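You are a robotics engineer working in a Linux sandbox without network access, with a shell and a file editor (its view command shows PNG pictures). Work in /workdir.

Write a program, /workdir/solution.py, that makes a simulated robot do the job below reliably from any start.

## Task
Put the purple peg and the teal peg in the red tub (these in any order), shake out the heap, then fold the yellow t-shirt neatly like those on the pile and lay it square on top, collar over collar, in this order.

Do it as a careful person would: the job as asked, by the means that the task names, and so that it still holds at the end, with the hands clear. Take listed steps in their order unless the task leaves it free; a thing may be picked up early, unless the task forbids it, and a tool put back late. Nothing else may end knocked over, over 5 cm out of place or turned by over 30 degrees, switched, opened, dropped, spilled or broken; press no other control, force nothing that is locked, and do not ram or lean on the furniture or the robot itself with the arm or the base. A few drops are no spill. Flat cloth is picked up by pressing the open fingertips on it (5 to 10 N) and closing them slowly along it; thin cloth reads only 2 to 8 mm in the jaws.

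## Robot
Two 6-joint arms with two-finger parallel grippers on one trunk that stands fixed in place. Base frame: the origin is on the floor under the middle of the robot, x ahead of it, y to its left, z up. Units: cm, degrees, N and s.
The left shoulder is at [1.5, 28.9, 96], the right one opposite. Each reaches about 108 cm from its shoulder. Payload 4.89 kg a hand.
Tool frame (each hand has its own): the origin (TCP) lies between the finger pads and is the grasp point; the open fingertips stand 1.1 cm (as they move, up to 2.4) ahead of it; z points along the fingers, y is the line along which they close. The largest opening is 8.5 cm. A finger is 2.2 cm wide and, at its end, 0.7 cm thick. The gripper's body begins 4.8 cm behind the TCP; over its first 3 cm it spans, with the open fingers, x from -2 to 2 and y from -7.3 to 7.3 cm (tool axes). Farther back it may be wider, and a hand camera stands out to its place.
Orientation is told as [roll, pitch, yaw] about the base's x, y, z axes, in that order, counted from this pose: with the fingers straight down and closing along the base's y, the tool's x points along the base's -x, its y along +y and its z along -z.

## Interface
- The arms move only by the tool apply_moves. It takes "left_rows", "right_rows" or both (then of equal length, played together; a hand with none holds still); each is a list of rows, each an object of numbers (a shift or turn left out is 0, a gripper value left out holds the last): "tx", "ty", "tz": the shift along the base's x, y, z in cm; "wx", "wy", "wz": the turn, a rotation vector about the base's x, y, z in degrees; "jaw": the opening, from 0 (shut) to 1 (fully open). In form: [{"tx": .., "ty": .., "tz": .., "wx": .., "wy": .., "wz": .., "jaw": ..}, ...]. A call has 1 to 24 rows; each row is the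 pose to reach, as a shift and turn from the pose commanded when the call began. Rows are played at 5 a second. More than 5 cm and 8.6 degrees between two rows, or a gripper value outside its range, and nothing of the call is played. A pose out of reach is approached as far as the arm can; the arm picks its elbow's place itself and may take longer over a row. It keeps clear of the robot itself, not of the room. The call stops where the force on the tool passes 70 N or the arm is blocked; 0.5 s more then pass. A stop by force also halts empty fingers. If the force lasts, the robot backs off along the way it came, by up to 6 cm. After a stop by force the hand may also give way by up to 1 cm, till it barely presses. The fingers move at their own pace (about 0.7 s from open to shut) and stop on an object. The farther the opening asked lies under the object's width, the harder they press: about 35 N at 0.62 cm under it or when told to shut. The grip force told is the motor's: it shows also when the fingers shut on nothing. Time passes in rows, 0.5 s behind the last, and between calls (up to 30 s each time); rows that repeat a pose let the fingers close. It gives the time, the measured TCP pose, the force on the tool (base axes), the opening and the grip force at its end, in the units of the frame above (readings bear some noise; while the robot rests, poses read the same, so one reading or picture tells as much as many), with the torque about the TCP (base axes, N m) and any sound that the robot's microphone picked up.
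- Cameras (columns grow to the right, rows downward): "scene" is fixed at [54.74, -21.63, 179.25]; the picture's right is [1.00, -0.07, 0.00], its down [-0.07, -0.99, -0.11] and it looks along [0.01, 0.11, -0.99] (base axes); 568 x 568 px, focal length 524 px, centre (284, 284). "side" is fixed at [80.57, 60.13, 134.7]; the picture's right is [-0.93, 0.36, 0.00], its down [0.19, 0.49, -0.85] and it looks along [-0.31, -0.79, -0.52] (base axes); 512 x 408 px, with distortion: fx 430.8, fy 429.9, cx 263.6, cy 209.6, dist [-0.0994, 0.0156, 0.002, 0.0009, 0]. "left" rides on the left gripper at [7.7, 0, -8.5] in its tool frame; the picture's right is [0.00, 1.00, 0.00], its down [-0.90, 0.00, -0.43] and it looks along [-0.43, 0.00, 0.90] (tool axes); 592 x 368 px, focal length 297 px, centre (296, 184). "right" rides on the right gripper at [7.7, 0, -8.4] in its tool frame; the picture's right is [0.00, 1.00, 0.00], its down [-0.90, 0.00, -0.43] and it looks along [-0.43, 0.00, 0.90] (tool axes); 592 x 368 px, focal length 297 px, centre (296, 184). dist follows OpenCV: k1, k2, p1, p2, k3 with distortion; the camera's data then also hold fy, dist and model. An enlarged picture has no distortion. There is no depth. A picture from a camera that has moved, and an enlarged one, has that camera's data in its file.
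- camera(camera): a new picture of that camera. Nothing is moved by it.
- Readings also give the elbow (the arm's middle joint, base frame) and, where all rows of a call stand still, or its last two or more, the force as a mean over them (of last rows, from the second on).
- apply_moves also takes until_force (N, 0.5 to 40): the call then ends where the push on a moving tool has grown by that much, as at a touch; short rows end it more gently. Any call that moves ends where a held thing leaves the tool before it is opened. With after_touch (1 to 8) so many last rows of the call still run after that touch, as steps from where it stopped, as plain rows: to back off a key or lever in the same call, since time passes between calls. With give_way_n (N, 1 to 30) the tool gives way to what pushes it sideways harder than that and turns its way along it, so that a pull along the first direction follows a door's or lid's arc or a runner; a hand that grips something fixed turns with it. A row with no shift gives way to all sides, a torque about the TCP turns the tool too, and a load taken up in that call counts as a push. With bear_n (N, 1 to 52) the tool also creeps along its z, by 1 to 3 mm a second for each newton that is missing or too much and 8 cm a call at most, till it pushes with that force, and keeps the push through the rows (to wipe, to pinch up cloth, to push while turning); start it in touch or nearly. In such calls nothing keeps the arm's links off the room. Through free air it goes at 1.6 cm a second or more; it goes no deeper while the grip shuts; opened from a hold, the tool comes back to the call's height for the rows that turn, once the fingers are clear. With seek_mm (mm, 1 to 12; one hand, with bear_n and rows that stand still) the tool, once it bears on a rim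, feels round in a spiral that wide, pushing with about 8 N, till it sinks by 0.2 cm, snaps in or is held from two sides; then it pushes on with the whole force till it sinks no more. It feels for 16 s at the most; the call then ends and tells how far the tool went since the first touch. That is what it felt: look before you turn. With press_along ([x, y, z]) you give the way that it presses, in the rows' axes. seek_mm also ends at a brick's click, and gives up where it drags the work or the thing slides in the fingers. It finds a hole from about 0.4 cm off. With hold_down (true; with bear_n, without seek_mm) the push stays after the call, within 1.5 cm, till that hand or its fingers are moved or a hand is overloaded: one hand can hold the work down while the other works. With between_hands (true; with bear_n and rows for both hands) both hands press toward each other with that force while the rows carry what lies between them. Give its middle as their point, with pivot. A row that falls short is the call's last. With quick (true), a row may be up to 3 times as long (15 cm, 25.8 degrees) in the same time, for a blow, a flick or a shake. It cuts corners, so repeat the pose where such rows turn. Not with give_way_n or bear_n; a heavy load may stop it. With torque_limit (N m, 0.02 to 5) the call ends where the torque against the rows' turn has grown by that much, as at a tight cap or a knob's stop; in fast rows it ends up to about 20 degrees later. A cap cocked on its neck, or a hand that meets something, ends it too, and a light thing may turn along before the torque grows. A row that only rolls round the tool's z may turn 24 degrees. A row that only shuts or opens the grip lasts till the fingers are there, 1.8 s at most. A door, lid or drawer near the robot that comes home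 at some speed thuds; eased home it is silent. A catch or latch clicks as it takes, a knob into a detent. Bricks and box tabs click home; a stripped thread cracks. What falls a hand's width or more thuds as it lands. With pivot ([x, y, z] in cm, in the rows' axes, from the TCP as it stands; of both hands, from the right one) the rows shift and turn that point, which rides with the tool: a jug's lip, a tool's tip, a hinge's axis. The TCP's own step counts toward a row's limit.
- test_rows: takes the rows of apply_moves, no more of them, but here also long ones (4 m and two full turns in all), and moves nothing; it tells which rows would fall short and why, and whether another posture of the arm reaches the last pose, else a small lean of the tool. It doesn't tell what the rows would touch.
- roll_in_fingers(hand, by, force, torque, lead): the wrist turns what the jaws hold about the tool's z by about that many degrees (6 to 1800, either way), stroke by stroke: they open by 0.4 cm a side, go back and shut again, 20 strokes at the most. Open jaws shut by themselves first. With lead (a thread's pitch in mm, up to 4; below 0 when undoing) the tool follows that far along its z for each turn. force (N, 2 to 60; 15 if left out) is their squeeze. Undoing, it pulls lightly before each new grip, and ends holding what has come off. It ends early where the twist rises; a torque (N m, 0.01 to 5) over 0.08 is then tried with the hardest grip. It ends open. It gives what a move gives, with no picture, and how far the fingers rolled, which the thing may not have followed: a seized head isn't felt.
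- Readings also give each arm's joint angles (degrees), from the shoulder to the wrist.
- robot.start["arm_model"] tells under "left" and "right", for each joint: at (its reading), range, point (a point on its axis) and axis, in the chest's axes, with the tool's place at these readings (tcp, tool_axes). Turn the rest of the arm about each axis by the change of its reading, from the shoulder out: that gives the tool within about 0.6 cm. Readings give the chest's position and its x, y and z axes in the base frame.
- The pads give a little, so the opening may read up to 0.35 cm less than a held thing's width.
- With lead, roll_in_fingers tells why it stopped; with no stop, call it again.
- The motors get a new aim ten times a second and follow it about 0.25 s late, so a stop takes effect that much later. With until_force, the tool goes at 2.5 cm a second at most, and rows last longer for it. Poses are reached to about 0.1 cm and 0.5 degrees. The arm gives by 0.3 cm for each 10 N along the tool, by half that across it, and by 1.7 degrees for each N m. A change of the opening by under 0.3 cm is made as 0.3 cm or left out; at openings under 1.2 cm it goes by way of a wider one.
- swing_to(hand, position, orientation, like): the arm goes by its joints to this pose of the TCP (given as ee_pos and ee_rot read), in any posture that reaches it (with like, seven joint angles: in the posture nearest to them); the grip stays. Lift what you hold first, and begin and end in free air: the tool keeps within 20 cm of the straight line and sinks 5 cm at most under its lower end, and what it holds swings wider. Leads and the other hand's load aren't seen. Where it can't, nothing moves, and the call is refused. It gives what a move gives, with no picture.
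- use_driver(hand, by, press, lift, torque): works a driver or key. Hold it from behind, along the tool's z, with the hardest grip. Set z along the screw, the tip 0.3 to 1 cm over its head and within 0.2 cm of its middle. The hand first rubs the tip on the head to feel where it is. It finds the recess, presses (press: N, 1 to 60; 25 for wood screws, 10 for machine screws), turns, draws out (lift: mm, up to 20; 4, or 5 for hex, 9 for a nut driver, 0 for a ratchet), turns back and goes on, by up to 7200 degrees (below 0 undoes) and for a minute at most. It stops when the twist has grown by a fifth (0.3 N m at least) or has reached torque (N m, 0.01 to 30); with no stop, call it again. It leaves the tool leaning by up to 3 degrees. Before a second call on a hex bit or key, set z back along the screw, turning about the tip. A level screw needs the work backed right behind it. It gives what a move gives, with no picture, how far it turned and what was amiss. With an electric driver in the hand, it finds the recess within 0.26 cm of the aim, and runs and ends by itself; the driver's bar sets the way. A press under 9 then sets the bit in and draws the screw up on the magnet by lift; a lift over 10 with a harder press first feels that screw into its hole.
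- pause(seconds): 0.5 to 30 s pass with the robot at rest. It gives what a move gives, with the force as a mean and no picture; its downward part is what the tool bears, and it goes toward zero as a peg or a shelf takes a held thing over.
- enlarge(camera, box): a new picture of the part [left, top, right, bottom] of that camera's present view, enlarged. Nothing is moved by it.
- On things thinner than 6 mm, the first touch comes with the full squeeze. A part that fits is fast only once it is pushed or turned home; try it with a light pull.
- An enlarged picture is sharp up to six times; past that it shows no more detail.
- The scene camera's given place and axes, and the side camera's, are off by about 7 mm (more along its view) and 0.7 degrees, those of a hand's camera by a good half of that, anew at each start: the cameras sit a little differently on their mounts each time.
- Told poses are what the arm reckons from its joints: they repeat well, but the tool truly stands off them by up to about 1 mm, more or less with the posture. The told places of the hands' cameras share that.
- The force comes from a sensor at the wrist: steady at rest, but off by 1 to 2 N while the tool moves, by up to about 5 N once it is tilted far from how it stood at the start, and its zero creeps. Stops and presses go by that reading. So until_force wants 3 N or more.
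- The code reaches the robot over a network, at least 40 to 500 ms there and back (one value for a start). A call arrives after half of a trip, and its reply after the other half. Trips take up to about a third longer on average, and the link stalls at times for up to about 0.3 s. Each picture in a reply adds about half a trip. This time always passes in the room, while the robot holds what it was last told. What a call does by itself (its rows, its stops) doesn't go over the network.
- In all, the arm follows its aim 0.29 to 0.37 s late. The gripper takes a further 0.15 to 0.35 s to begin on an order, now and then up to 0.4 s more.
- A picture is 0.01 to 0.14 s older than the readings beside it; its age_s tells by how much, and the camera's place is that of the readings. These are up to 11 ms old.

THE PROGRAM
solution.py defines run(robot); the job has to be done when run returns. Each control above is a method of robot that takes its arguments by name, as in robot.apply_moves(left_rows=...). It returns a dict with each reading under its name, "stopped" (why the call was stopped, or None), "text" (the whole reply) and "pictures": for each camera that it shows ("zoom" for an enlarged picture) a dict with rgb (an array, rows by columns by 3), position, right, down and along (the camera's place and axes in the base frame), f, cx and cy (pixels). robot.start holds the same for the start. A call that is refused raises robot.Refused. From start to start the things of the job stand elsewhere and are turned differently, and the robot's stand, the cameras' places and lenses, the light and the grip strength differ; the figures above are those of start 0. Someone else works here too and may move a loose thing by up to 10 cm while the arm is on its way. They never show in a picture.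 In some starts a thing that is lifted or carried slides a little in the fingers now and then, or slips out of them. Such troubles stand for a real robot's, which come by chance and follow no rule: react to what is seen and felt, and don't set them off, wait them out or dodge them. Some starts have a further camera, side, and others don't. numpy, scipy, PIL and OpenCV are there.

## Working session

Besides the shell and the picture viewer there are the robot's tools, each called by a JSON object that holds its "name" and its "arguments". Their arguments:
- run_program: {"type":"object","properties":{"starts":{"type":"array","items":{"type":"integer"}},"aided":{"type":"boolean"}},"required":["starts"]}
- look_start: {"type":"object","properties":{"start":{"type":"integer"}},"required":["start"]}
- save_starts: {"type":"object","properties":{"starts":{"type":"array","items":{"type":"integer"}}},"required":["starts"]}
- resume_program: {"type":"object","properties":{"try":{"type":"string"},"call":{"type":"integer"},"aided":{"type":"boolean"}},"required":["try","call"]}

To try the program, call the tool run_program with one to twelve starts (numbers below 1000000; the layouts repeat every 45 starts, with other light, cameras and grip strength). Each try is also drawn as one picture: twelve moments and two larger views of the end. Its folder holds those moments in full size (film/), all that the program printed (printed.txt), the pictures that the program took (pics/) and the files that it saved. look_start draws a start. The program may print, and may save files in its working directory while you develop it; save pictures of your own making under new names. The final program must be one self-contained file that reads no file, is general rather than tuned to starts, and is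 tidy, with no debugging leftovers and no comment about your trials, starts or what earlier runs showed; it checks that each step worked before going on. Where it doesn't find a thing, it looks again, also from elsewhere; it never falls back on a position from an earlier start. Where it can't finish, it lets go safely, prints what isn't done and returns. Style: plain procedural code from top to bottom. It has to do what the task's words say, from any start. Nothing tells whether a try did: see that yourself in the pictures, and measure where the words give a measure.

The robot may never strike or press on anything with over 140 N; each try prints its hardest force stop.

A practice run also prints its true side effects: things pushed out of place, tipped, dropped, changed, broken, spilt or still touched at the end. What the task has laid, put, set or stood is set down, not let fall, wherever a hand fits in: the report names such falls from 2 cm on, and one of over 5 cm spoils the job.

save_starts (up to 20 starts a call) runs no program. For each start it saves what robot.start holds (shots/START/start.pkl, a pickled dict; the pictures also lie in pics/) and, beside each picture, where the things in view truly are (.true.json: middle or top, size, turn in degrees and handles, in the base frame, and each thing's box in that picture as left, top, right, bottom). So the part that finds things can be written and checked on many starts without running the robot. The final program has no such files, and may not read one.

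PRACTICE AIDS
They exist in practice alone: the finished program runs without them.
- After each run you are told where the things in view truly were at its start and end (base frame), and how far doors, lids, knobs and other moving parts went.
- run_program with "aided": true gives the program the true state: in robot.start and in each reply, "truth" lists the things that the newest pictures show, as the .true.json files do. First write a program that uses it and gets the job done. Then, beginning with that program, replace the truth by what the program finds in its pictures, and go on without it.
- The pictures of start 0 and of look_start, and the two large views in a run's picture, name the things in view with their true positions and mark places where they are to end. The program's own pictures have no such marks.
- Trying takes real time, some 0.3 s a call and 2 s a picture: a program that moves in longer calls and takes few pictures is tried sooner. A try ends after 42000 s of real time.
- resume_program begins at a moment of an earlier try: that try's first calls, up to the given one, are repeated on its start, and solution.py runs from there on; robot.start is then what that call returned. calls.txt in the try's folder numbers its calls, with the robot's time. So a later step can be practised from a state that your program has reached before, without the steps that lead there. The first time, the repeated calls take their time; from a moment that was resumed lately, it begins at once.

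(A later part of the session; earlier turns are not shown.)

View /workdir/runs/024_start665/film.png

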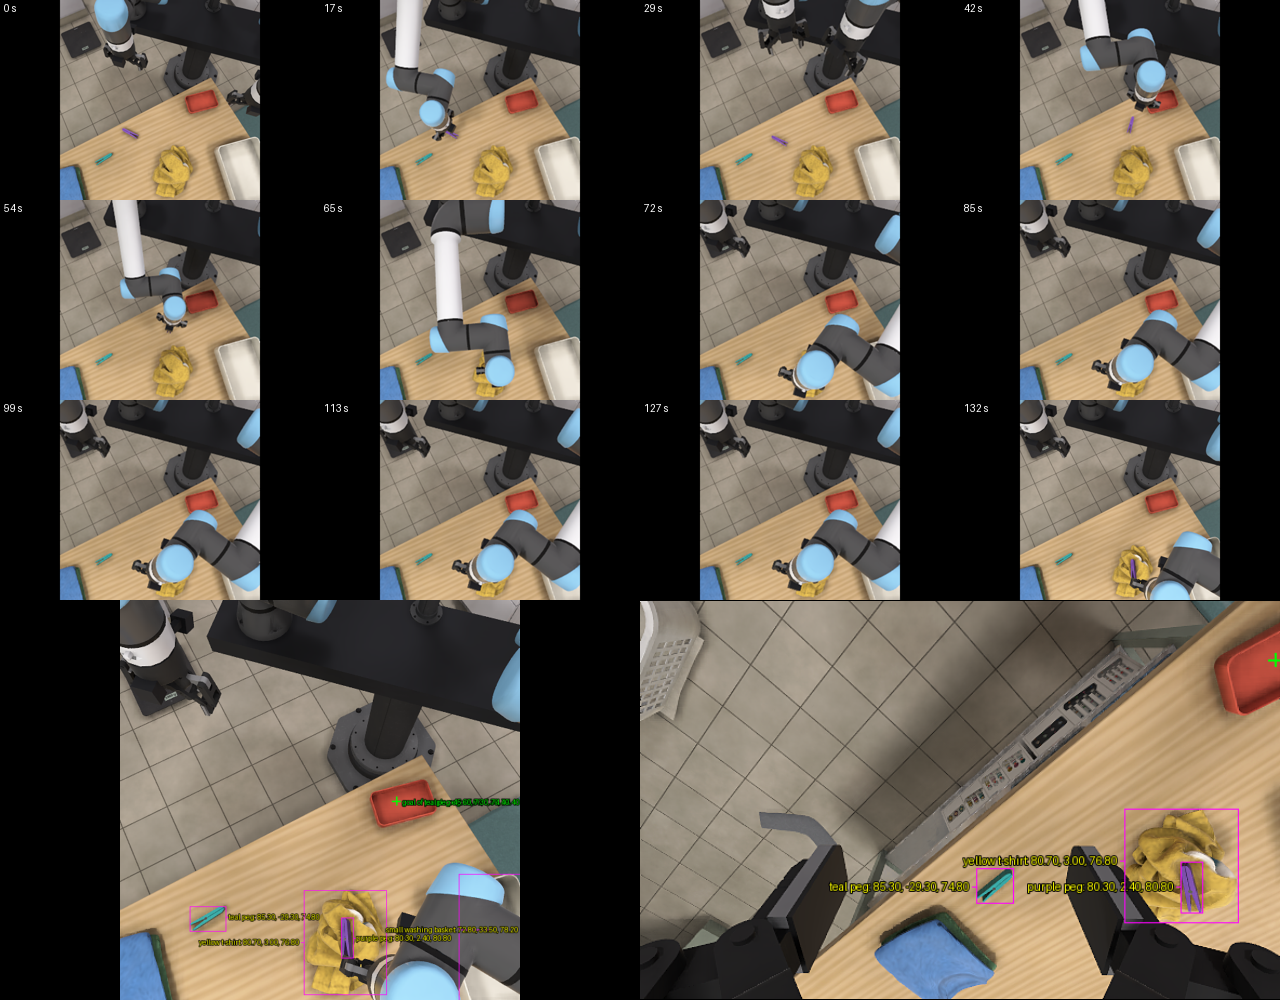

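View /workdir/runs/024_start674/film.png

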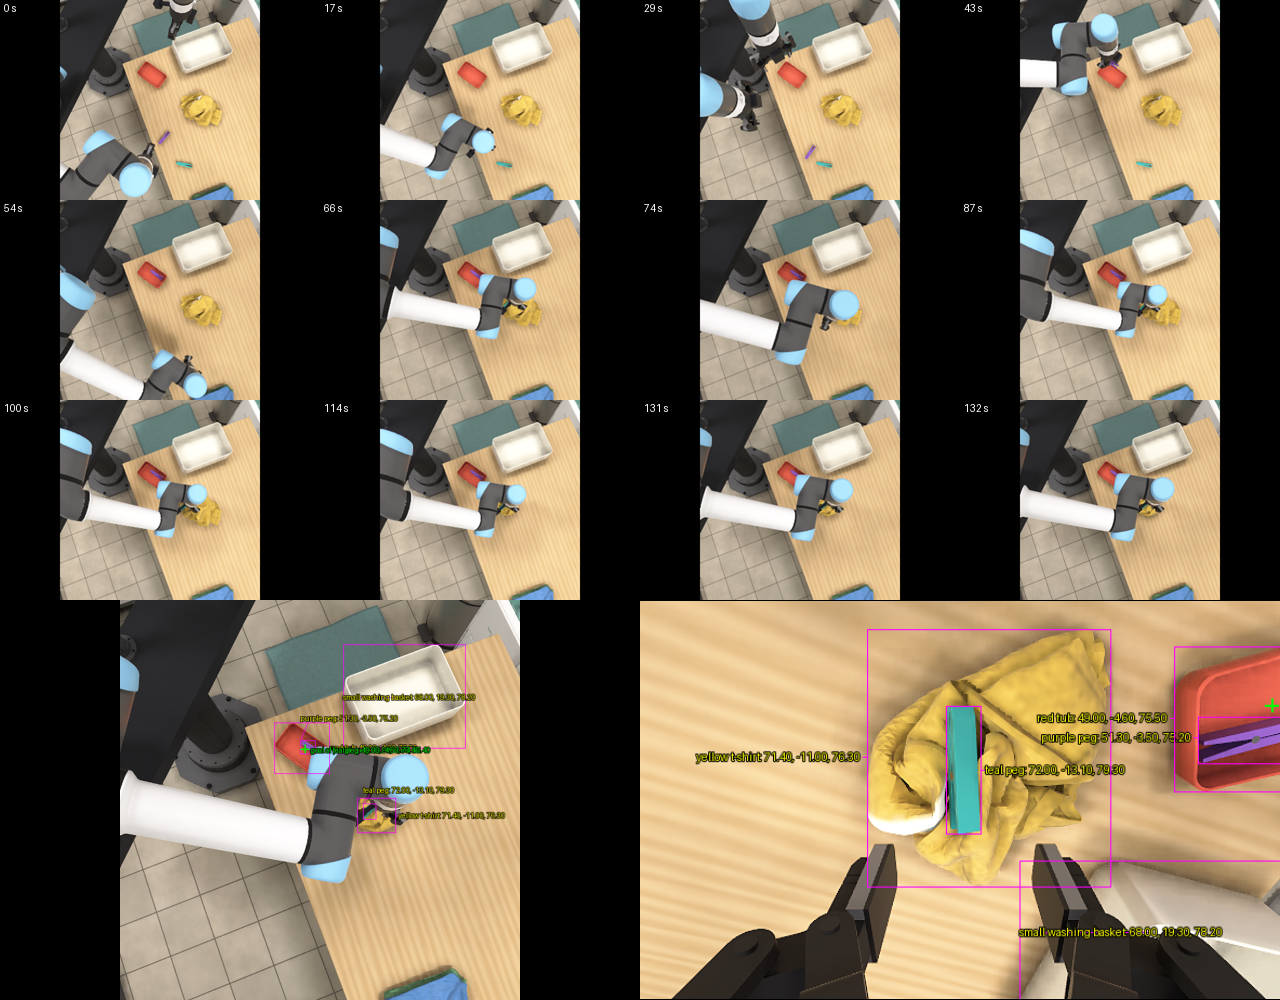

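```bash
cd /workdir && cat src/p/4_pegs.py && cat build.sh && cat mockall.sh && wc -l src/p/*
```

```text
# ---------------------------------------------------------------- the pegs

def find_thing(pictures, colour, height, lengths, widths):
    """The rectangle of a thing of this colour and size on the table, or None. One that lies clear of the
    shirt is preferred, since the shirt's print may look like it."""
    things = []
    for picture in pictures:
        view = from_above(picture, height)
        shirt = sum(hull(patch) for patch in patches(coloured(view, "yellow"), 60))
        mask = coloured(view, colour) & (distance_from(state["top"]) < lengths[0] / 2)
        for patch in patches(closed(mask, 0.5), 3):
            thing = rectangle(cells(patch))
            whole = np.isfinite(view[distance_from(patch) < 0.8]).all()
            if whole and lengths[0] < thing["length"] < lengths[1] and widths[0] < thing["width"] < widths[1]:
                things.append({**thing, "height": height, "on shirt": (patch * shirt).any()})
    return min(things, key=lambda thing: thing["on shirt"], default=None)


def find_peg(pictures, colour, height=PEG_HEIGHT):
    return find_thing(pictures, colour, height, (6, 11.5), (0.8, 4.5))


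def find_tub(pictures):
    return find_thing(pictures, "red", 2.6, (12, 19), (6.5, 13))


def search(finder, pictures, name):
    """What the finder makes of the pictures; failing that, of new ones from all over the table."""
    thing = finder(pictures)
    top = cells(state["top"])
    near = top[np.linalg.norm(top, axis=1) < 105].mean(0)
    for offset in ((0, 0), (-15, 0), (0, -22), (0, 22), (12, -10)):
        if thing is not None:
            break
        thing = finder(look(near + offset, 52))
    if thing is None:
        raise GiveUp("the %s was not found" % name)
    return thing


def in_tub(peg, tub):
    offset = peg["middle"] - tub["middle"]
    return (abs(offset @ tub["axis"]) < tub["length"] / 2 - 2.5
            and abs(offset @ left_of(tub["axis"])) < tub["width"] / 2 - 0.8)


def nearer_hand(place):
    return min(HANDS, key=lambda hand: reach_to(hand, place))


def picture_from(hand, wish):
    """A picture from about this pose of a hand, with the other hand out of the way."""
    other = HANDS[1 - HANDS.index(hand)]
    travel({other: parked(other), **choose({hand: leaning(wish)})})
    return photograph(hand)


def home_in(hand, thing, finder, height, opening):
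    """Hovers over a thing and looks again until it is found right below the hand."""
    for _ in range(4):
        yaw = wrap(angle_of(thing["axis"]), 180)
        seen = finder([picture_from(hand, pose(thing["middle"], height, yaw, opening=opening))])
        if seen is None:
            seen = finder([picture_from(hand, pose(thing["middle"] - [1.5, 0], 38, 0, opening=opening))])
            if seen is None:
                break
        elif np.linalg.norm(seen["middle"] - thing["middle"]) < 2.5:
            return seen
        thing = seen
    raise Mishap("a thing is no longer where it was seen")


def peg_on_shirt(hand, colour, place):
    """A peg that has fallen onto the heap near this place, at the height at which two views of it agree."""
    pictures = [picture_from(hand, pose(place + [0, aside], 26, 0, opening=FULL_OPENING)) for aside in (-7, 7)]
    pegs = {}
    for height in np.arange(PEG_HEIGHT, 10, 0.4):
        first, second = [find_peg([picture], colour, height) for picture in pictures]
        if first and second:
            pegs[np.linalg.norm(first["middle"] - second["middle"])] = first
    note("on shirt", [(gap, peg["height"]) for gap, peg in pegs.items()]); snap("onshirt")  #dev
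    if min(pegs, default=9) > 1.5:
        raise Mishap("the peg is not on the shirt")
    return pegs[min(pegs)]


def pick_up_peg(hand, colour, peg):
    """Lifts a peg. Returns the pose in which the fingers shut on it."""
    opening = 5.5
    if peg["on shirt"]:
        peg, opening = peg_on_shirt(hand, colour, peg["middle"]), 4.0
    height = peg["height"]
    peg = home_in(hand, peg, lambda pictures: find_peg(pictures, colour, height), height + 8, 5.5)
    note(colour, peg); snap("peg")  #dev
    yaw = state[hand][3] + wrap(angle_of(peg["axis"]) - state[hand][3], 180)
    grasp = choose({hand: pitched(peg["middle"], height - 0.7, [yaw], opening)})[hand]
    move({hand: shifted(grasp, up=2.5)})
    if play(rows_through([{hand: grasp}], 1.0), until_force=8) and not peg["on shirt"]:
        raise Mishap("the fingers came down on something")
    grasp = shifted(state[hand], opening=PEG_GRIP)
    move({hand: grasp})
    move({hand: shifted(grasp, up=8)})
    if not holds(hand) or state["reply"][hand + "_width"] > 2.4:
        raise Mishap("the peg is not in the fingers")
    return grasp


def lay_in_tub(hand, tub, corner):
    """Sets the held peg down in the tub, toward one (1) or the other (-1) of two opposite corners."""
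    tub = home_in(hand, tub, find_tub, 23, PEG_GRIP)
    note("tub", tub); snap("tub")  #dev
    axis = tub["axis"] * np.sign(tub["axis"] @ heading(state[hand][3]))
    spot = tub["middle"] + corner * (1.5 * left_of(axis) + 1.8 * axis)
    over = pose(spot, 4.5, state[hand][3] + wrap(angle_of(axis) - state[hand][3]), opening=PEG_GRIP)
    move({hand: over})
    play(rows_through([{hand: shifted(over, up=-3.8)}], 1.0), until_force=5)
    if state[hand][2] - state["table"] > 3.0:
        raise Mishap("the peg does not go into the tub")
    move({hand: shifted(state[hand], opening=2.6)})
    move({hand: shifted(over, up=14.5, opening=2.6)})


def put_peg_in_tub(colour, peg, tub, corner):
    """Takes a peg to the tub, and back to where it lay if it cannot be set down there."""
    hand = nearer_hand(peg["middle"])
    grasp = pick_up_peg(hand, colour, peg)
    try:
        force_peg(hand)  #dev
        lay_in_tub(hand, tub, corner)
    except Mishap:
        if holds(hand):
            travel({hand: shifted(grasp, up=0.4)})
        raise


def put_pegs_in_tub(pictures):
    tub = search(find_tub, pictures, "red tub")
    pegs = {colour: search(lambda new: find_peg(new, colour), pictures, colour + " peg") for colour in ("purple", "teal")}
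    for _ in range(8):
        outside = [colour for colour in pegs if not in_tub(pegs[colour], tub)]
        if not outside:
            return
        for colour in outside:
            try:
                put_peg_in_tub(colour, pegs[colour], tub, 1 if colour == "purple" else -1)
            except Mishap:
                note("MISHAP", sys.exc_info()[1])  #dev
                let_go()
                break
        pictures = look(np.mean([tub["middle"]] * 2 + [peg["middle"] for peg in pegs.values()], 0), 52)
        tub = search(find_tub, pictures, "red tub")
        pegs = {colour: search(lambda new: find_peg(new, colour), pictures, colour + " peg") for colour in pegs}
        note("pegs", [in_tub(peg, tub) for peg in pegs.values()], pegs); snap("pegs")  #dev
    raise GiveUp("a peg would not go into the tub")


#!/bin/bash
# build.sh dev [variants.py] | final
cd /workdir
if [ "$1" = final ]; then cat src/p/*.py | grep -v '#dev$' > solution.py
else (cat src/p/*.py src/dev.py; if [ -n "$2" ]; then cat "$2"; else echo 'VARIANTS = {}'; fi) > solution.py; fi
python3 -c "import ast;ast.parse(open('/workdir/solution.py').read())"; wc -l solution.py
cd /workdir; (python3 mock.py 0 1 2 3 4 5 6 7 8 9 > /tmp/a.txt 2>&1 & python3 mock.py 10 11 12 13 14 15 16 17 18 19 > /tmp/b.txt 2>&1; wait); cat /tmp/a.txt /tmp/b.txt | cut -c1-330
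  203 src/p/1_head.py
  254 src/p/2_arm.py
  272 src/p/3_see.py
  156 src/p/4_pegs.py
  694 src/p/5_cloth.py
 1579 total
```

```bash
cd /workdir && cat src/p/2_arm.py && sed -n 1,203p src/p/1_head.py
```

```text
# ---------------------------------------------------------------- the arms

def pose(place, height, yaw, lean=(0, 0), opening=0.0):
    """A pose at a height over the table."""
    return np.array([place[0], place[1], state["table"] + height, yaw, lean[0], lean[1], opening], float)


def shifted(start, by=(0, 0), up=0.0, opening=None):
    moved = start + np.array([by[0], by[1], up, 0, 0, 0, 0])
    if opening is not None:
        moved[6] = opening
    return moved


def tool_axes(poses):
    zero = np.zeros(len(poses))
    lean = Rotation.from_rotvec(np.radians(np.column_stack([poses[:, 5], -poses[:, 4], zero])))
    roll = Rotation.from_rotvec(np.radians(np.column_stack([zero, zero, poses[:, 3]])))
    return (lean * roll).as_matrix() @ FINGERS_DOWN


def finger_shortening(opening):
    """How far the fingertips draw back as the jaws open."""
    return 5.7 - np.sqrt(5.7 ** 2 - (opening / 2 - 0.5) ** 2)


def turned_pose(tips, turn, near_yaw, opening):
    """The pose of a hand that is turned so from pointing straight down."""
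    fingers = turn.apply([0, 0, -1])
    lean = unit(fingers[:2]) * np.degrees(np.arccos(np.clip(-fingers[2], -1, 1)))
    roll = Rotation.from_rotvec(np.radians([lean[1], -lean[0], 0])).inv() * turn
    return np.array([*tips, near_yaw + wrap(np.degrees(roll.as_rotvec()[2]) - near_yaw), *lean, opening])


def measured_pose(hand, near_yaw):
    reply = state["reply"]
    turn = Rotation.from_euler("xyz", reply[hand + "_ee_rot"], degrees=True)
    tips = reply[hand + "_ee_pos"] + turn.apply([0, 0, -FINGER_LENGTH])
    return turned_pose(tips, turn, near_yaw, min(reply[hand + "_width"], FULL_OPENING))


def arm_balls(hand, poses):
    """For each pose: the middles of the balls that cover the arm, and by how many cm it is
    out of reach or too near the table and the things on it."""
    axes = tool_axes(poses)
    fingers = axes[:, :, 2]
    flange = poses[:, :3] - TOOL_LENGTH * fingers - ARM_FOOT[hand]
    distance = np.maximum(np.hypot(flange[:, 0], flange[:, 1]), WRIST_OFFSET)
    bearing = np.arctan2(flange[:, 1], flange[:, 0]) + SIDE[hand] * np.arcsin(WRIST_OFFSET / distance)
    normal = np.column_stack([-np.sin(bearing), np.cos(bearing), 0 * bearing])
    inward = -SIDE[hand] * normal
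    link = unit(np.cross(fingers, normal))
    wrist = flange - WRIST_LINK * link - WRIST_OFFSET * inward
    stretch = np.linalg.norm(wrist, axis=1, keepdims=True)
    along = (UPPER_ARM ** 2 - FOREARM ** 2 + stretch ** 2) / (2 * stretch)
    elbow = unit(wrist) * along + np.cross(unit(wrist), normal) * np.sqrt(np.maximum(UPPER_ARM ** 2 - along ** 2, 0))
    knuckle = axes[:, :, 1] * (2.0 + 0.32 * poses[:, 6:])
    parts = np.stack([elbow, wrist - elbow, inward, link, fingers, axes[:, :, 0], knuckle], 1)
    balls = ARM_FOOT[hand] + BALLS[:, :7] @ parts

    roll = np.arctan2((axes[:, :, 1] * link).sum(1), (axes[:, :, 1] * np.cross(link, fingers)).sum(1))
    strain = np.maximum(stretch[:, 0] - MAX_STRETCH, 0) * 3 + np.maximum(np.degrees(abs(roll)) - MAX_ROLL, 0)
    low = balls[:, LOW_BALLS]
    gap = np.full(low.shape[:2], 99.0)
    for height, distances in state["obstacles"]:
        above = np.maximum(low[..., 2] - state["table"] - height, 0)
        gap = np.minimum(gap, np.hypot(np.maximum(map_value(distances, low), 0), above))
    return balls, strain + np.maximum(BALLS[LOW_BALLS, 7] + 0.6 - gap, 0).max(1)


def reach_to(hand, places):
    return np.linalg.norm(places - ARM_FOOT[hand][:2], axis=-1)


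def within_reach(hand, places, radius=MAX_REACH):
    """The places, drawn toward the arm's foot where they lie too far from it."""
    foot = ARM_FOOT[hand][:2]
    return foot + (places - foot) * np.minimum(radius / reach_to(hand, places), 1)[..., None]


def overlap(balls, other_balls):
    """By how many cm the two arms come too near each other."""
    gaps = np.linalg.norm(balls[:, :, None] - other_balls[:, None], axis=-1) - BALLS[:, 7, None] - BALLS[:, 7]
    return np.maximum(-gaps.min((1, 2)), 0)


def choose(options):
    """From each hand's (poses, costs), the cheapest poses that are in reach and clear."""
    wanted = list(options)
    options = {hand: options.get(hand, (state[hand][None], np.zeros(1))) for hand in HANDS}
    balls, costs, strains, best = {}, {}, {}, {}
    for hand, (poses, cost) in options.items():
        balls[hand], strains[hand] = arm_balls(hand, poses)
        costs[hand] = cost + 40 * strains[hand]
        best[hand] = costs[hand].argmin()
    for weight in (0.3, 1, 4, 30):
        if not overlap(*[balls[hand][best[hand]][None] for hand in HANDS])[0]:
            break
        for hand, other in (HANDS, HANDS[::-1]):
            few = np.argsort(costs[hand])[:250]
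            crowding = overlap(balls[hand][few], balls[other][best[other]][None])
            best[hand] = few[(costs[hand][few] + weight * crowding).argmin()]
    tight(options, balls, strains, best)  #dev
    return {hand: options[hand][0][best[hand]] for hand in wanted}


def leaning(wish, before=None):
    """Options for choose: the wished pose with any lean, the nearer the wish and the pose before the cheaper."""
    steps = np.arange(-70, 71, 5.0)
    poses = np.tile(wish, (len(steps) ** 2, 1))
    poses[:, 4:6] += np.stack(np.meshgrid(steps, steps), -1).reshape(-1, 2)
    poses = poses[np.hypot(poses[:, 4], poses[:, 5]) <= 75]
    cost = ((poses[:, 4:6] - wish[4:6]) ** 2).sum(1) / 400
    if before is not None:
        cost += ((poses[:, 4:6] - before[4:6]) ** 2).sum(1) / 600
    return poses, cost


def pitched(place, height, yaws, opening, lean=(0, 0)):
    """Options for choose: poses with both fingertips at a height, the nearer the wished lean the cheaper."""
    poses = np.array([pose(place + 0.6 * np.sin(np.radians(2 * pitch)) * heading(yaw),
                           height + 1.1 * abs(np.sin(np.radians(pitch))), yaw, pitch * heading(yaw), opening)
                      for yaw in yaws for pitch in range(-44, 61, 4)])
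    twist = (wrap(poses[:, 3] - yaws[0], 180) / 15) ** 2 + abs(poses[:, 3]) / 1e4
    return poses, ((poses[:, 4:6] - lean) ** 2).sum(1) / 400 + twist


def with_leans(wishes):
    """A run of wished poses, each given the lean that keeps it in reach and clear."""
    goals, before = [], state
    for wish in wishes:
        before = choose({hand: leaning(wish[hand], before.get(hand)) for hand in wish})
        goals.append(before)
    return goals


def tcp_and_turn(poses):
    axes = tool_axes(poses)
    return poses[:, :3] - FINGER_LENGTH * axes[:, :, 2], Rotation.from_matrix(axes)


def rows_through(goals, pace=4.5):
    """Each hand's poses, one for each row, on straight legs through the goals."""
    now = {hand: state[hand] for hand in HANDS if any(hand in goal for goal in goals)}
    rows = {hand: [] for hand in now}
    for goal in goals:
        count = 1
        for hand in goal:
            places, turns = tcp_and_turn(np.linspace(now[hand], goal[hand], 9))
            step = np.linalg.norm(np.diff(places, axis=0), axis=1).max() / pace
            turn = np.degrees((turns[1:] * turns[:-1].inv()).magnitude()).max() / 8.2
            count = max(count, int(np.ceil(8 * max(step, turn))))
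        for hand in now:
            leg = np.linspace(now[hand], goal.get(hand, now[hand]), count + 1)[1:]
            leg[:, 6] = leg[-1, 6]
            rows[hand] += list(leg)
            now[hand] = leg[-1]
    return {hand: np.array(poses) for hand, poses in rows.items()}


def play(rows, **options):
    """Plays the rows. Returns why they ended early, or None."""
    for first in range(0, len(next(iter(rows.values()))), 24):
        arguments = {}
        for hand in rows:
            poses = np.vstack([state[hand], rows[hand][first:first + 24]])
            places, turns = tcp_and_turn(poses)
            steps = np.hstack([places[1:] - places[0], np.degrees((turns[1:] * turns[0].inv()).as_rotvec())])
            arguments[hand + "_rows"] = [dict(zip(("tx", "ty", "tz", "wx", "wy", "wz"), step)) for step in steps.tolist()]
            for row, was, opening in zip(arguments[hand + "_rows"], poses[:, 6], poses[1:, 6]):
                if opening != was:
                    row["jaw"] = float(opening / FULL_OPENING)
            state[hand] = poses[-1]
        reply = state["reply"] = state["robot"].apply_moves(**arguments, **options)
        brief(reply, len(poses) - 1, options)  #dev
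        reached = {hand: measured_pose(hand, state[hand][3]) for hand in rows}
        trouble = reply["stopped"]
        if not trouble and any(np.linalg.norm(reached[hand][:3] - state[hand][:3]) > 1.5 for hand in rows):
            trouble = "a hand fell short of its goal"
        if trouble:
            for hand in rows:
                gripping = state[hand][6] < 1.4 and reached[hand][6] < 2.4
                state[hand] = shifted(reached[hand], opening=state[hand][6] if gripping else None)
            return trouble
    return None


def move(*goals, pace=4.5):
    trouble = play(rows_through(goals, pace))
    if trouble:
        raise Mishap(trouble)


def tightness(rows):
    """The worst want of reach or room along the rows, in cm."""
    shapes = [arm_balls(hand, rows.get(hand, state[hand][None])) for hand in HANDS]
    return (overlap(shapes[0][0], shapes[1][0]) + shapes[0][1] + shapes[1][1]).max()


def parked(hand):
    return np.array([52, 36 * SIDE[hand], state["table"] + 38, 0, 0, 0, state[hand][6]])


def raised(poses):
    """The poses lifted to the height at which hands cross the table."""
    return choose({hand: leaning(shifted(low, up=max(state["table"] + CRUISE - low[2], 0))) for hand, low in poses.items()})


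def travel(goal):
    """Takes hands up, across the table and down to the goal, by a way that keeps the arms apart."""
    start, above = raised({hand: state[hand] for hand in goal}), raised(goal)
    ways = [[above]]
    for hand in goal:
        aside = shifted(start[hand], (0, 12 * SIDE[hand]))
        ways += [[{hand: above[hand]}, above], [{hand: aside}, above], [{**above, hand: parked(hand)}, above]]
    ways.append([{hand: parked(hand) for hand in goal}, above])
    ways = [distinct([start, *way, goal]) for way in ways]
    if ways[0]:
        move(*min(ways, key=lambda way: round(tightness(rows_through(way)), 1) + 0.01 * len(way)))


def distinct(goals):
    """The goals without those that change nothing."""
    now, kept = {hand: state[hand] for hand in HANDS}, []
    for goal in goals:
        if any(abs(goal[hand] - now[hand]).max() > 0.01 for hand in goal):
            kept.append(goal)
            now.update(goal)
    return kept


def feel(above, depth):
    """Lowers the shut right hand from a pose until it touches. Returns the height of what it touched."""
    travel({"left": parked("left"), "right": above})
    if not play(rows_through([{"right": shifted(above, up=-depth)}], 2.0), until_force=4):
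        raise GiveUp("nothing was felt where a top was seen")
    touched = state["right"][2] - 0.7 * np.sin(np.radians(np.hypot(*above[4:6])))
    move({"right": above})
    return touched


def holds(hand):
    return state[hand][6] < 1.4 and state["reply"][hand + "_width"] > state[hand][6] + HELD_WIDTH


def hold_cloth(hands):
    return all(holds(hand) and state["reply"][hand + "_width"] < THICKEST_CLOTH for hand in hands)


def check_grip(hands):
    if not hold_cloth(hands):
        raise Mishap("the cloth slipped out of the fingers")


"""Put two pegs in a tub, then shake out a t-shirt, fold it and lay it on a pile.

Units are cm, degrees and N, in the robot's base frame. The pose of a hand is the
vector [x, y, z, yaw, lean_x, lean_y, opening]: where its shut fingertips are, its
roll about the fingers, which way and how far the fingers lean from straight down,
and the gap between the jaws.
"""
import cv2
import numpy as np
from scipy import ndimage
from scipy.spatial.transform import Rotation

HANDS = ("left", "right")
SIDE = {"left": 1, "right": -1}
FULL_OPENING = 8.5
FINGER_LENGTH = 2.4          # from the TCP to the shut fingertips
FINGERS_DOWN = np.diag([-1.0, 1.0, -1.0])

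# The arms: the foot of each, the link lengths, and how far the wrist may be from the foot.
ARM_FOOT = {"left": np.array([6.0, 42.0, 96.0]), "right": np.array([6.0, -42.0, 96.0])}
UPPER_ARM, FOREARM, WRIST_OFFSET, WRIST_LINK, TOOL_LENGTH = 42.5, 39.2, 13.4, 10.0, 26.6
MAX_STRETCH = 80.4
MAX_ROLL = 165.0
MAX_REACH = 105.5            # of the fingertips, near the table

# Balls that cover an arm. Each row: the share of the upper arm and of the forearm, then cm
# inward, along the wrist link, and along the tool's z, x and y, and last the radius.
BALLS = np.array(
    [[share, 0, 13.8, 0, 0, 0, 0, 9.5] for share in (0.5, 0.75, 1)]
    + [[1, 0, 1, 0, 0, 0, 0, 9.0]]
    + [[1, share, 1, 0, 0, 0, 0, 5.5] for share in (0.25, 0.45, 0.65, 0.85)]
    + [[1, 1, inward, 0, 0, 0, 0, 4.5] for inward in (-1, 6)]
    + [[1, 1, 13.4, link, 0, 0, 0, 5.7] for link in (-3, 1, 5)]
    + [[1, 1, 13.4, 10, along, 0, 0, 4.5] for along in (-3, 0.5, 4, 8, 12, 15.5)]
    + [[1, 1, 13.4, 10, 15.7, 7.7, 0, 3.3]]
    + [[1, 1, 13.4, 10, 18.8, 0, jaw, 2.7] for jaw in (-1, 1)]
    + [[1, 1, 13.4, 10, 24.4, 0, jaw, 1.0] for jaw in (-0.75, 0.75)])
LOW_BALLS = slice(6, None)   # those that can come near the table

# The map of the table top, indexed by x and y.
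CELL = 0.25
MAP_CORNER = np.array([20.0, -85.0])
MAP = np.stack(np.meshgrid(np.arange(480), np.arange(600), indexing="ij"), -1) * CELL + MAP_CORNER

CRUISE = 15.0                # height over the table at which empty hands cross it
RIM_HEIGHT = 8.5             # of the tall things on the table
RIM_MARGIN = 0.5             # how far a rim may stand out beyond where it is seen
ELBOW_ROOM = 5.5             # how far a pinching hand wants to be from a rim
FINGER_ROOM = 4.0            # and how far from the tub an edge must lie for a finger to come down beside it
HELD_WIDTH = 0.08            # jaws that read this much more than was asked hold something
THICKEST_CLOTH = 1.9         # and cloth reads less than this

# The pegs.
PEG_HEIGHT = 1.0             # at which a peg on the table shows its outline
PEG_GRIP = 1.3               # the opening that is asked for to hold one

# Pinching cloth.
HEAP_OPENING = 5.5           # of the jaws, for a heap
EDGE_OPENING = 4.2           # for a flat edge
FOLD_OPENING = 5.0           # for the thick edge of a folded shirt
EDGE_CLEARANCE = 1.5         # how far outside a cloth's edge the outer finger comes down
EDGE_BITE = EDGE_OPENING - EDGE_CLEARANCE
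EDGE_FOLLOW = 0.7            # the share of a finger's stroke by which the hand follows it inward

# Shaking out.
SLEEVE_DROP = 28.0           # how far the shirt hangs down from its sleeves
HEM_DROP = 39.5              # and from its hem
SWING_REACH = 36.0           # how far past the hem's place the hands swing

# Folding.
FOLD_ARCH = 0.8              # the height of a carried edge's way, as a share of half its span
FOLD_LEAN = 12.0             # of the hands as they lay an edge down
WIDTH_MARGIN = -0.3          # what is added to the pile's width to space the folds, which spread
LENGTH_MARGIN = 0.4          # and to its length
TAPER = 1.5                  # how much farther in each side is folded at the hem than at the collar
FOLD_CREEPS = (0.45, -0.25)  # how far the left and the right fold creep in past their lines
COLLAR_SHIFT = 1.1           # turning the shirt shears its layers; the folds are set off to the left
HEM_SHIFT = 1.0              # by this much at the collar and at the hem, so that they end up centred
COLLAR_FOLLOW = 0.55         # how far the collar lies to one side for each cm that the sleeves do

# Turning the folded shirt front up.
STICKING_OUT = 3.3           # a corner that lies this far outside its place is tucked in first
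LAY_DRAG = 3.0               # how far it is drawn along the table as it is laid down
LAY_LEAN = 15.0              # of the hands as they do so
FLIP_ANGLES = (125, 130, 135, 140, 145)  # directions for its collar then, the best first

# Drawing it onto the pile.
CORNER_PITCH = 32.0          # the lean of the hand as it pinches the corner
DRAG_PITCH = 16.0            # and as it draws
DRAG_REACH = 108.8           # of the fingertips, above the pile
DRAG_LIFT = 10.5             # how high over the pile the corner is carried
DRAG_DESCENT = 1.6           # the slope at which it comes down
DRAG_CENTRE = 2.5            # how far toward the collar from the shirt's middle its friction acts
DRAG_SPREAD = 8.0            # the mean distance of the friction from there
LOOK_DISTANCE = 17.0         # how far before the goal the trailing shirt is looked at
LAST_LEG = np.array([0.85, 0.65, 0.45, 0.33, 0.22, 0.11, 0])  # the shares of that distance left at each step
HEADING_AIM = -3.5           # the trailing error at which it ends straight
TURN_PER_SWERVE = 3.9        # degrees that it turns for each cm by which the way is bent
SWERVES = (-1.5, 5.5)        # the most by which it is bent outward and inward
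OVERSHOOT = np.array([1.4, 0.7])  # how far the shirt lags behind the hand: ahead, to the left
CRAMPED_SHIFT = np.array([1.1, 0])    # how the goal is moved where the way runs along the end of the arm's reach
ASKEW_SHIFT = np.array([0.6, -0.85])  # and for each cm of bend that there is no room for
MOST_ASKEW = 5.5             # the most of such cm that tugs can make up for
WIDEST_PULLS = (4.5, 3.6)    # how far beside the pile's middle the pull may pass, with reach to spare and without

# Squaring it up there.
TUG_EFFECT = np.array([[-0.58, 0.28, 0.8],    # of each cm of a tug back at the left corner, and of each cm outward:
                       [-0.17, 0.21, -3.1]])  # how far the shirt moves ahead and to the left, and how it turns
PLEAT_SLACK = 0.4            # how far a pinching hand draws back before the cloth follows
ERROR_WEIGHTS = np.array([1, 1, 0.2])  # of these three errors
LEAST_GAIN = 1.0             # in the sum of their squares, that is worth a tug
USUAL_SKEW = 2.0             # of the sides of a shirt that lies square
PILE_ROUNDING = 0.9          # how far the pile's edges bulge beyond its top
COLLAR_STAND = 1.4           # how far a collar stands out beyond the shoulders
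PILE_FOLLOW = 0.75           # where the pile's top shirt has slid, the share of that by which the aim follows it
MOST_TWIST = 25              # of that shirt
TOLERANCE = 2.5              # how far an edge may lie off the pile's

state = {}


class Mishap(Exception):
    """A step went wrong in a way that a new attempt may mend."""


class Missed(Mishap):
    """A pinch failed and left the shirt much as it lay."""


class GiveUp(Exception):
    """The job cannot be finished."""


# ---------------------------------------------------------------- plane geometry

def heading(angle):
    return np.array([np.cos(np.radians(angle)), np.sin(np.radians(angle))])


def angle_of(vector):
    return np.degrees(np.arctan2(vector[1], vector[0]))


def left_of(vector):
    return np.array([-vector[1], vector[0]])


def axes_of(axis):
    """The rows that turn (ahead, to the left) along this axis into x and y."""
    return np.array([axis, left_of(axis)])


def unit(vector):
    return vector / (np.linalg.norm(vector, axis=-1, keepdims=True) + 1e-9)


def wrap(angle, period=360.0):
    return (angle + period / 2) % period - period / 2


def cells(mask):
    return MAP[mask]


def map_value(layer, points):
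    index = np.rint((np.asarray(points)[..., :2] - MAP_CORNER) / CELL).astype(int)
    return layer[np.clip(index[..., 0], 0, layer.shape[0] - 1), np.clip(index[..., 1], 0, layer.shape[1] - 1)]


def farthest(points, direction):
    """The middle of the few points that lie farthest in this direction."""
    if not len(points):
        raise Mishap("the shirt does not lie as expected")
    along = points @ direction
    return points[along > along.max() - 0.35].mean(0)


def rectangle(points):
    """The smallest rectangle round the points: middle, long axis, length and width."""
    middle, (first, second), angle = cv2.minAreaRect(points.astype(np.float32))
    axis = heading(angle if first >= second else angle + 90)
    return {"middle": np.array(middle), "axis": axis, "length": max(first, second), "width": min(first, second)}


def outline(points, outward, stations):
    """How far the points reach outward at each station along the direction to its left."""
    along, across = points @ outward, points @ left_of(outward)
    return np.array([along[abs(across - station) < 0.5].max(initial=-1e3) for station in stations])


def edge_line(points, outward, one_end, other_end):
    """The straight edge on the outward side, between two points: a point of it and its normal."""
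    stations = np.linspace(one_end @ left_of(outward), other_end @ left_of(outward), 33)
    reach = outline(points, outward, stations)
    along = stations - stations[16]
    slope = np.median((reach[16:] - reach[:17]) / (along[16:] - along[:17]))
    offset = np.median(reach - slope * along)
    on_line = abs(reach - offset - slope * along) < 0.5
    if on_line.sum() > 12:
        slope, offset = np.polyfit(along[on_line], reach[on_line], 1)
    return offset * outward + stations[16] * left_of(outward), unit(outward - slope * left_of(outward))
```

```bash
cd /workdir && ls runs/024_start665 runs/024_start665/pics | head -60; cat runs/024_start665/printed.txt | cut -c1-250 | head -40; cat runs/024_start674/printed.txt | cut -c1-250 | head -40
```

```text
runs/024_start665:
01_survey.pkl
02_peg.pkl
03_pegs.pkl
04_peg.pkl
05_pegs.pkl
06_peg.pkl
07_pegs.pkl
08_onshirt.pkl
09_pegs.pkl
10_onshirt.pkl
11_pegs.pkl
12_onshirt.pkl
13_pegs.pkl
14_onshirt.pkl
15_pegs.pkl
16_troubleF.pkl
calls.txt
film
film.png
log.txt
pics
printed.txt
solution.py

runs/024_start665/pics:
000_left.json
000_left.png
000_right.json
000_right.png
000_scene.json
000_scene.png
000_side.json
000_side.png
002_left.json
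002_left.png
003_right.json
003_right.png
010_right.json
010_right.png
020_left.json
020_left.png
021_right.json
021_right.png
023_right.json
023_right.png
035_left.json
035_left.png
036_right.json
036_right.png
038_right.json
038_right.png
051_left.json
051_left.png
052_right.json
052_right.png
055_left.json
055_left.png
057_left.json
057_left.png
Not done: put the pegs in the tub, shake out the heap, fold the t-shirt, lay it square on the pile (dev clock).
Not done: put the pegs in the tub, shake out the heap, fold the t-shirt, lay it square on the pile (dev clock).
```

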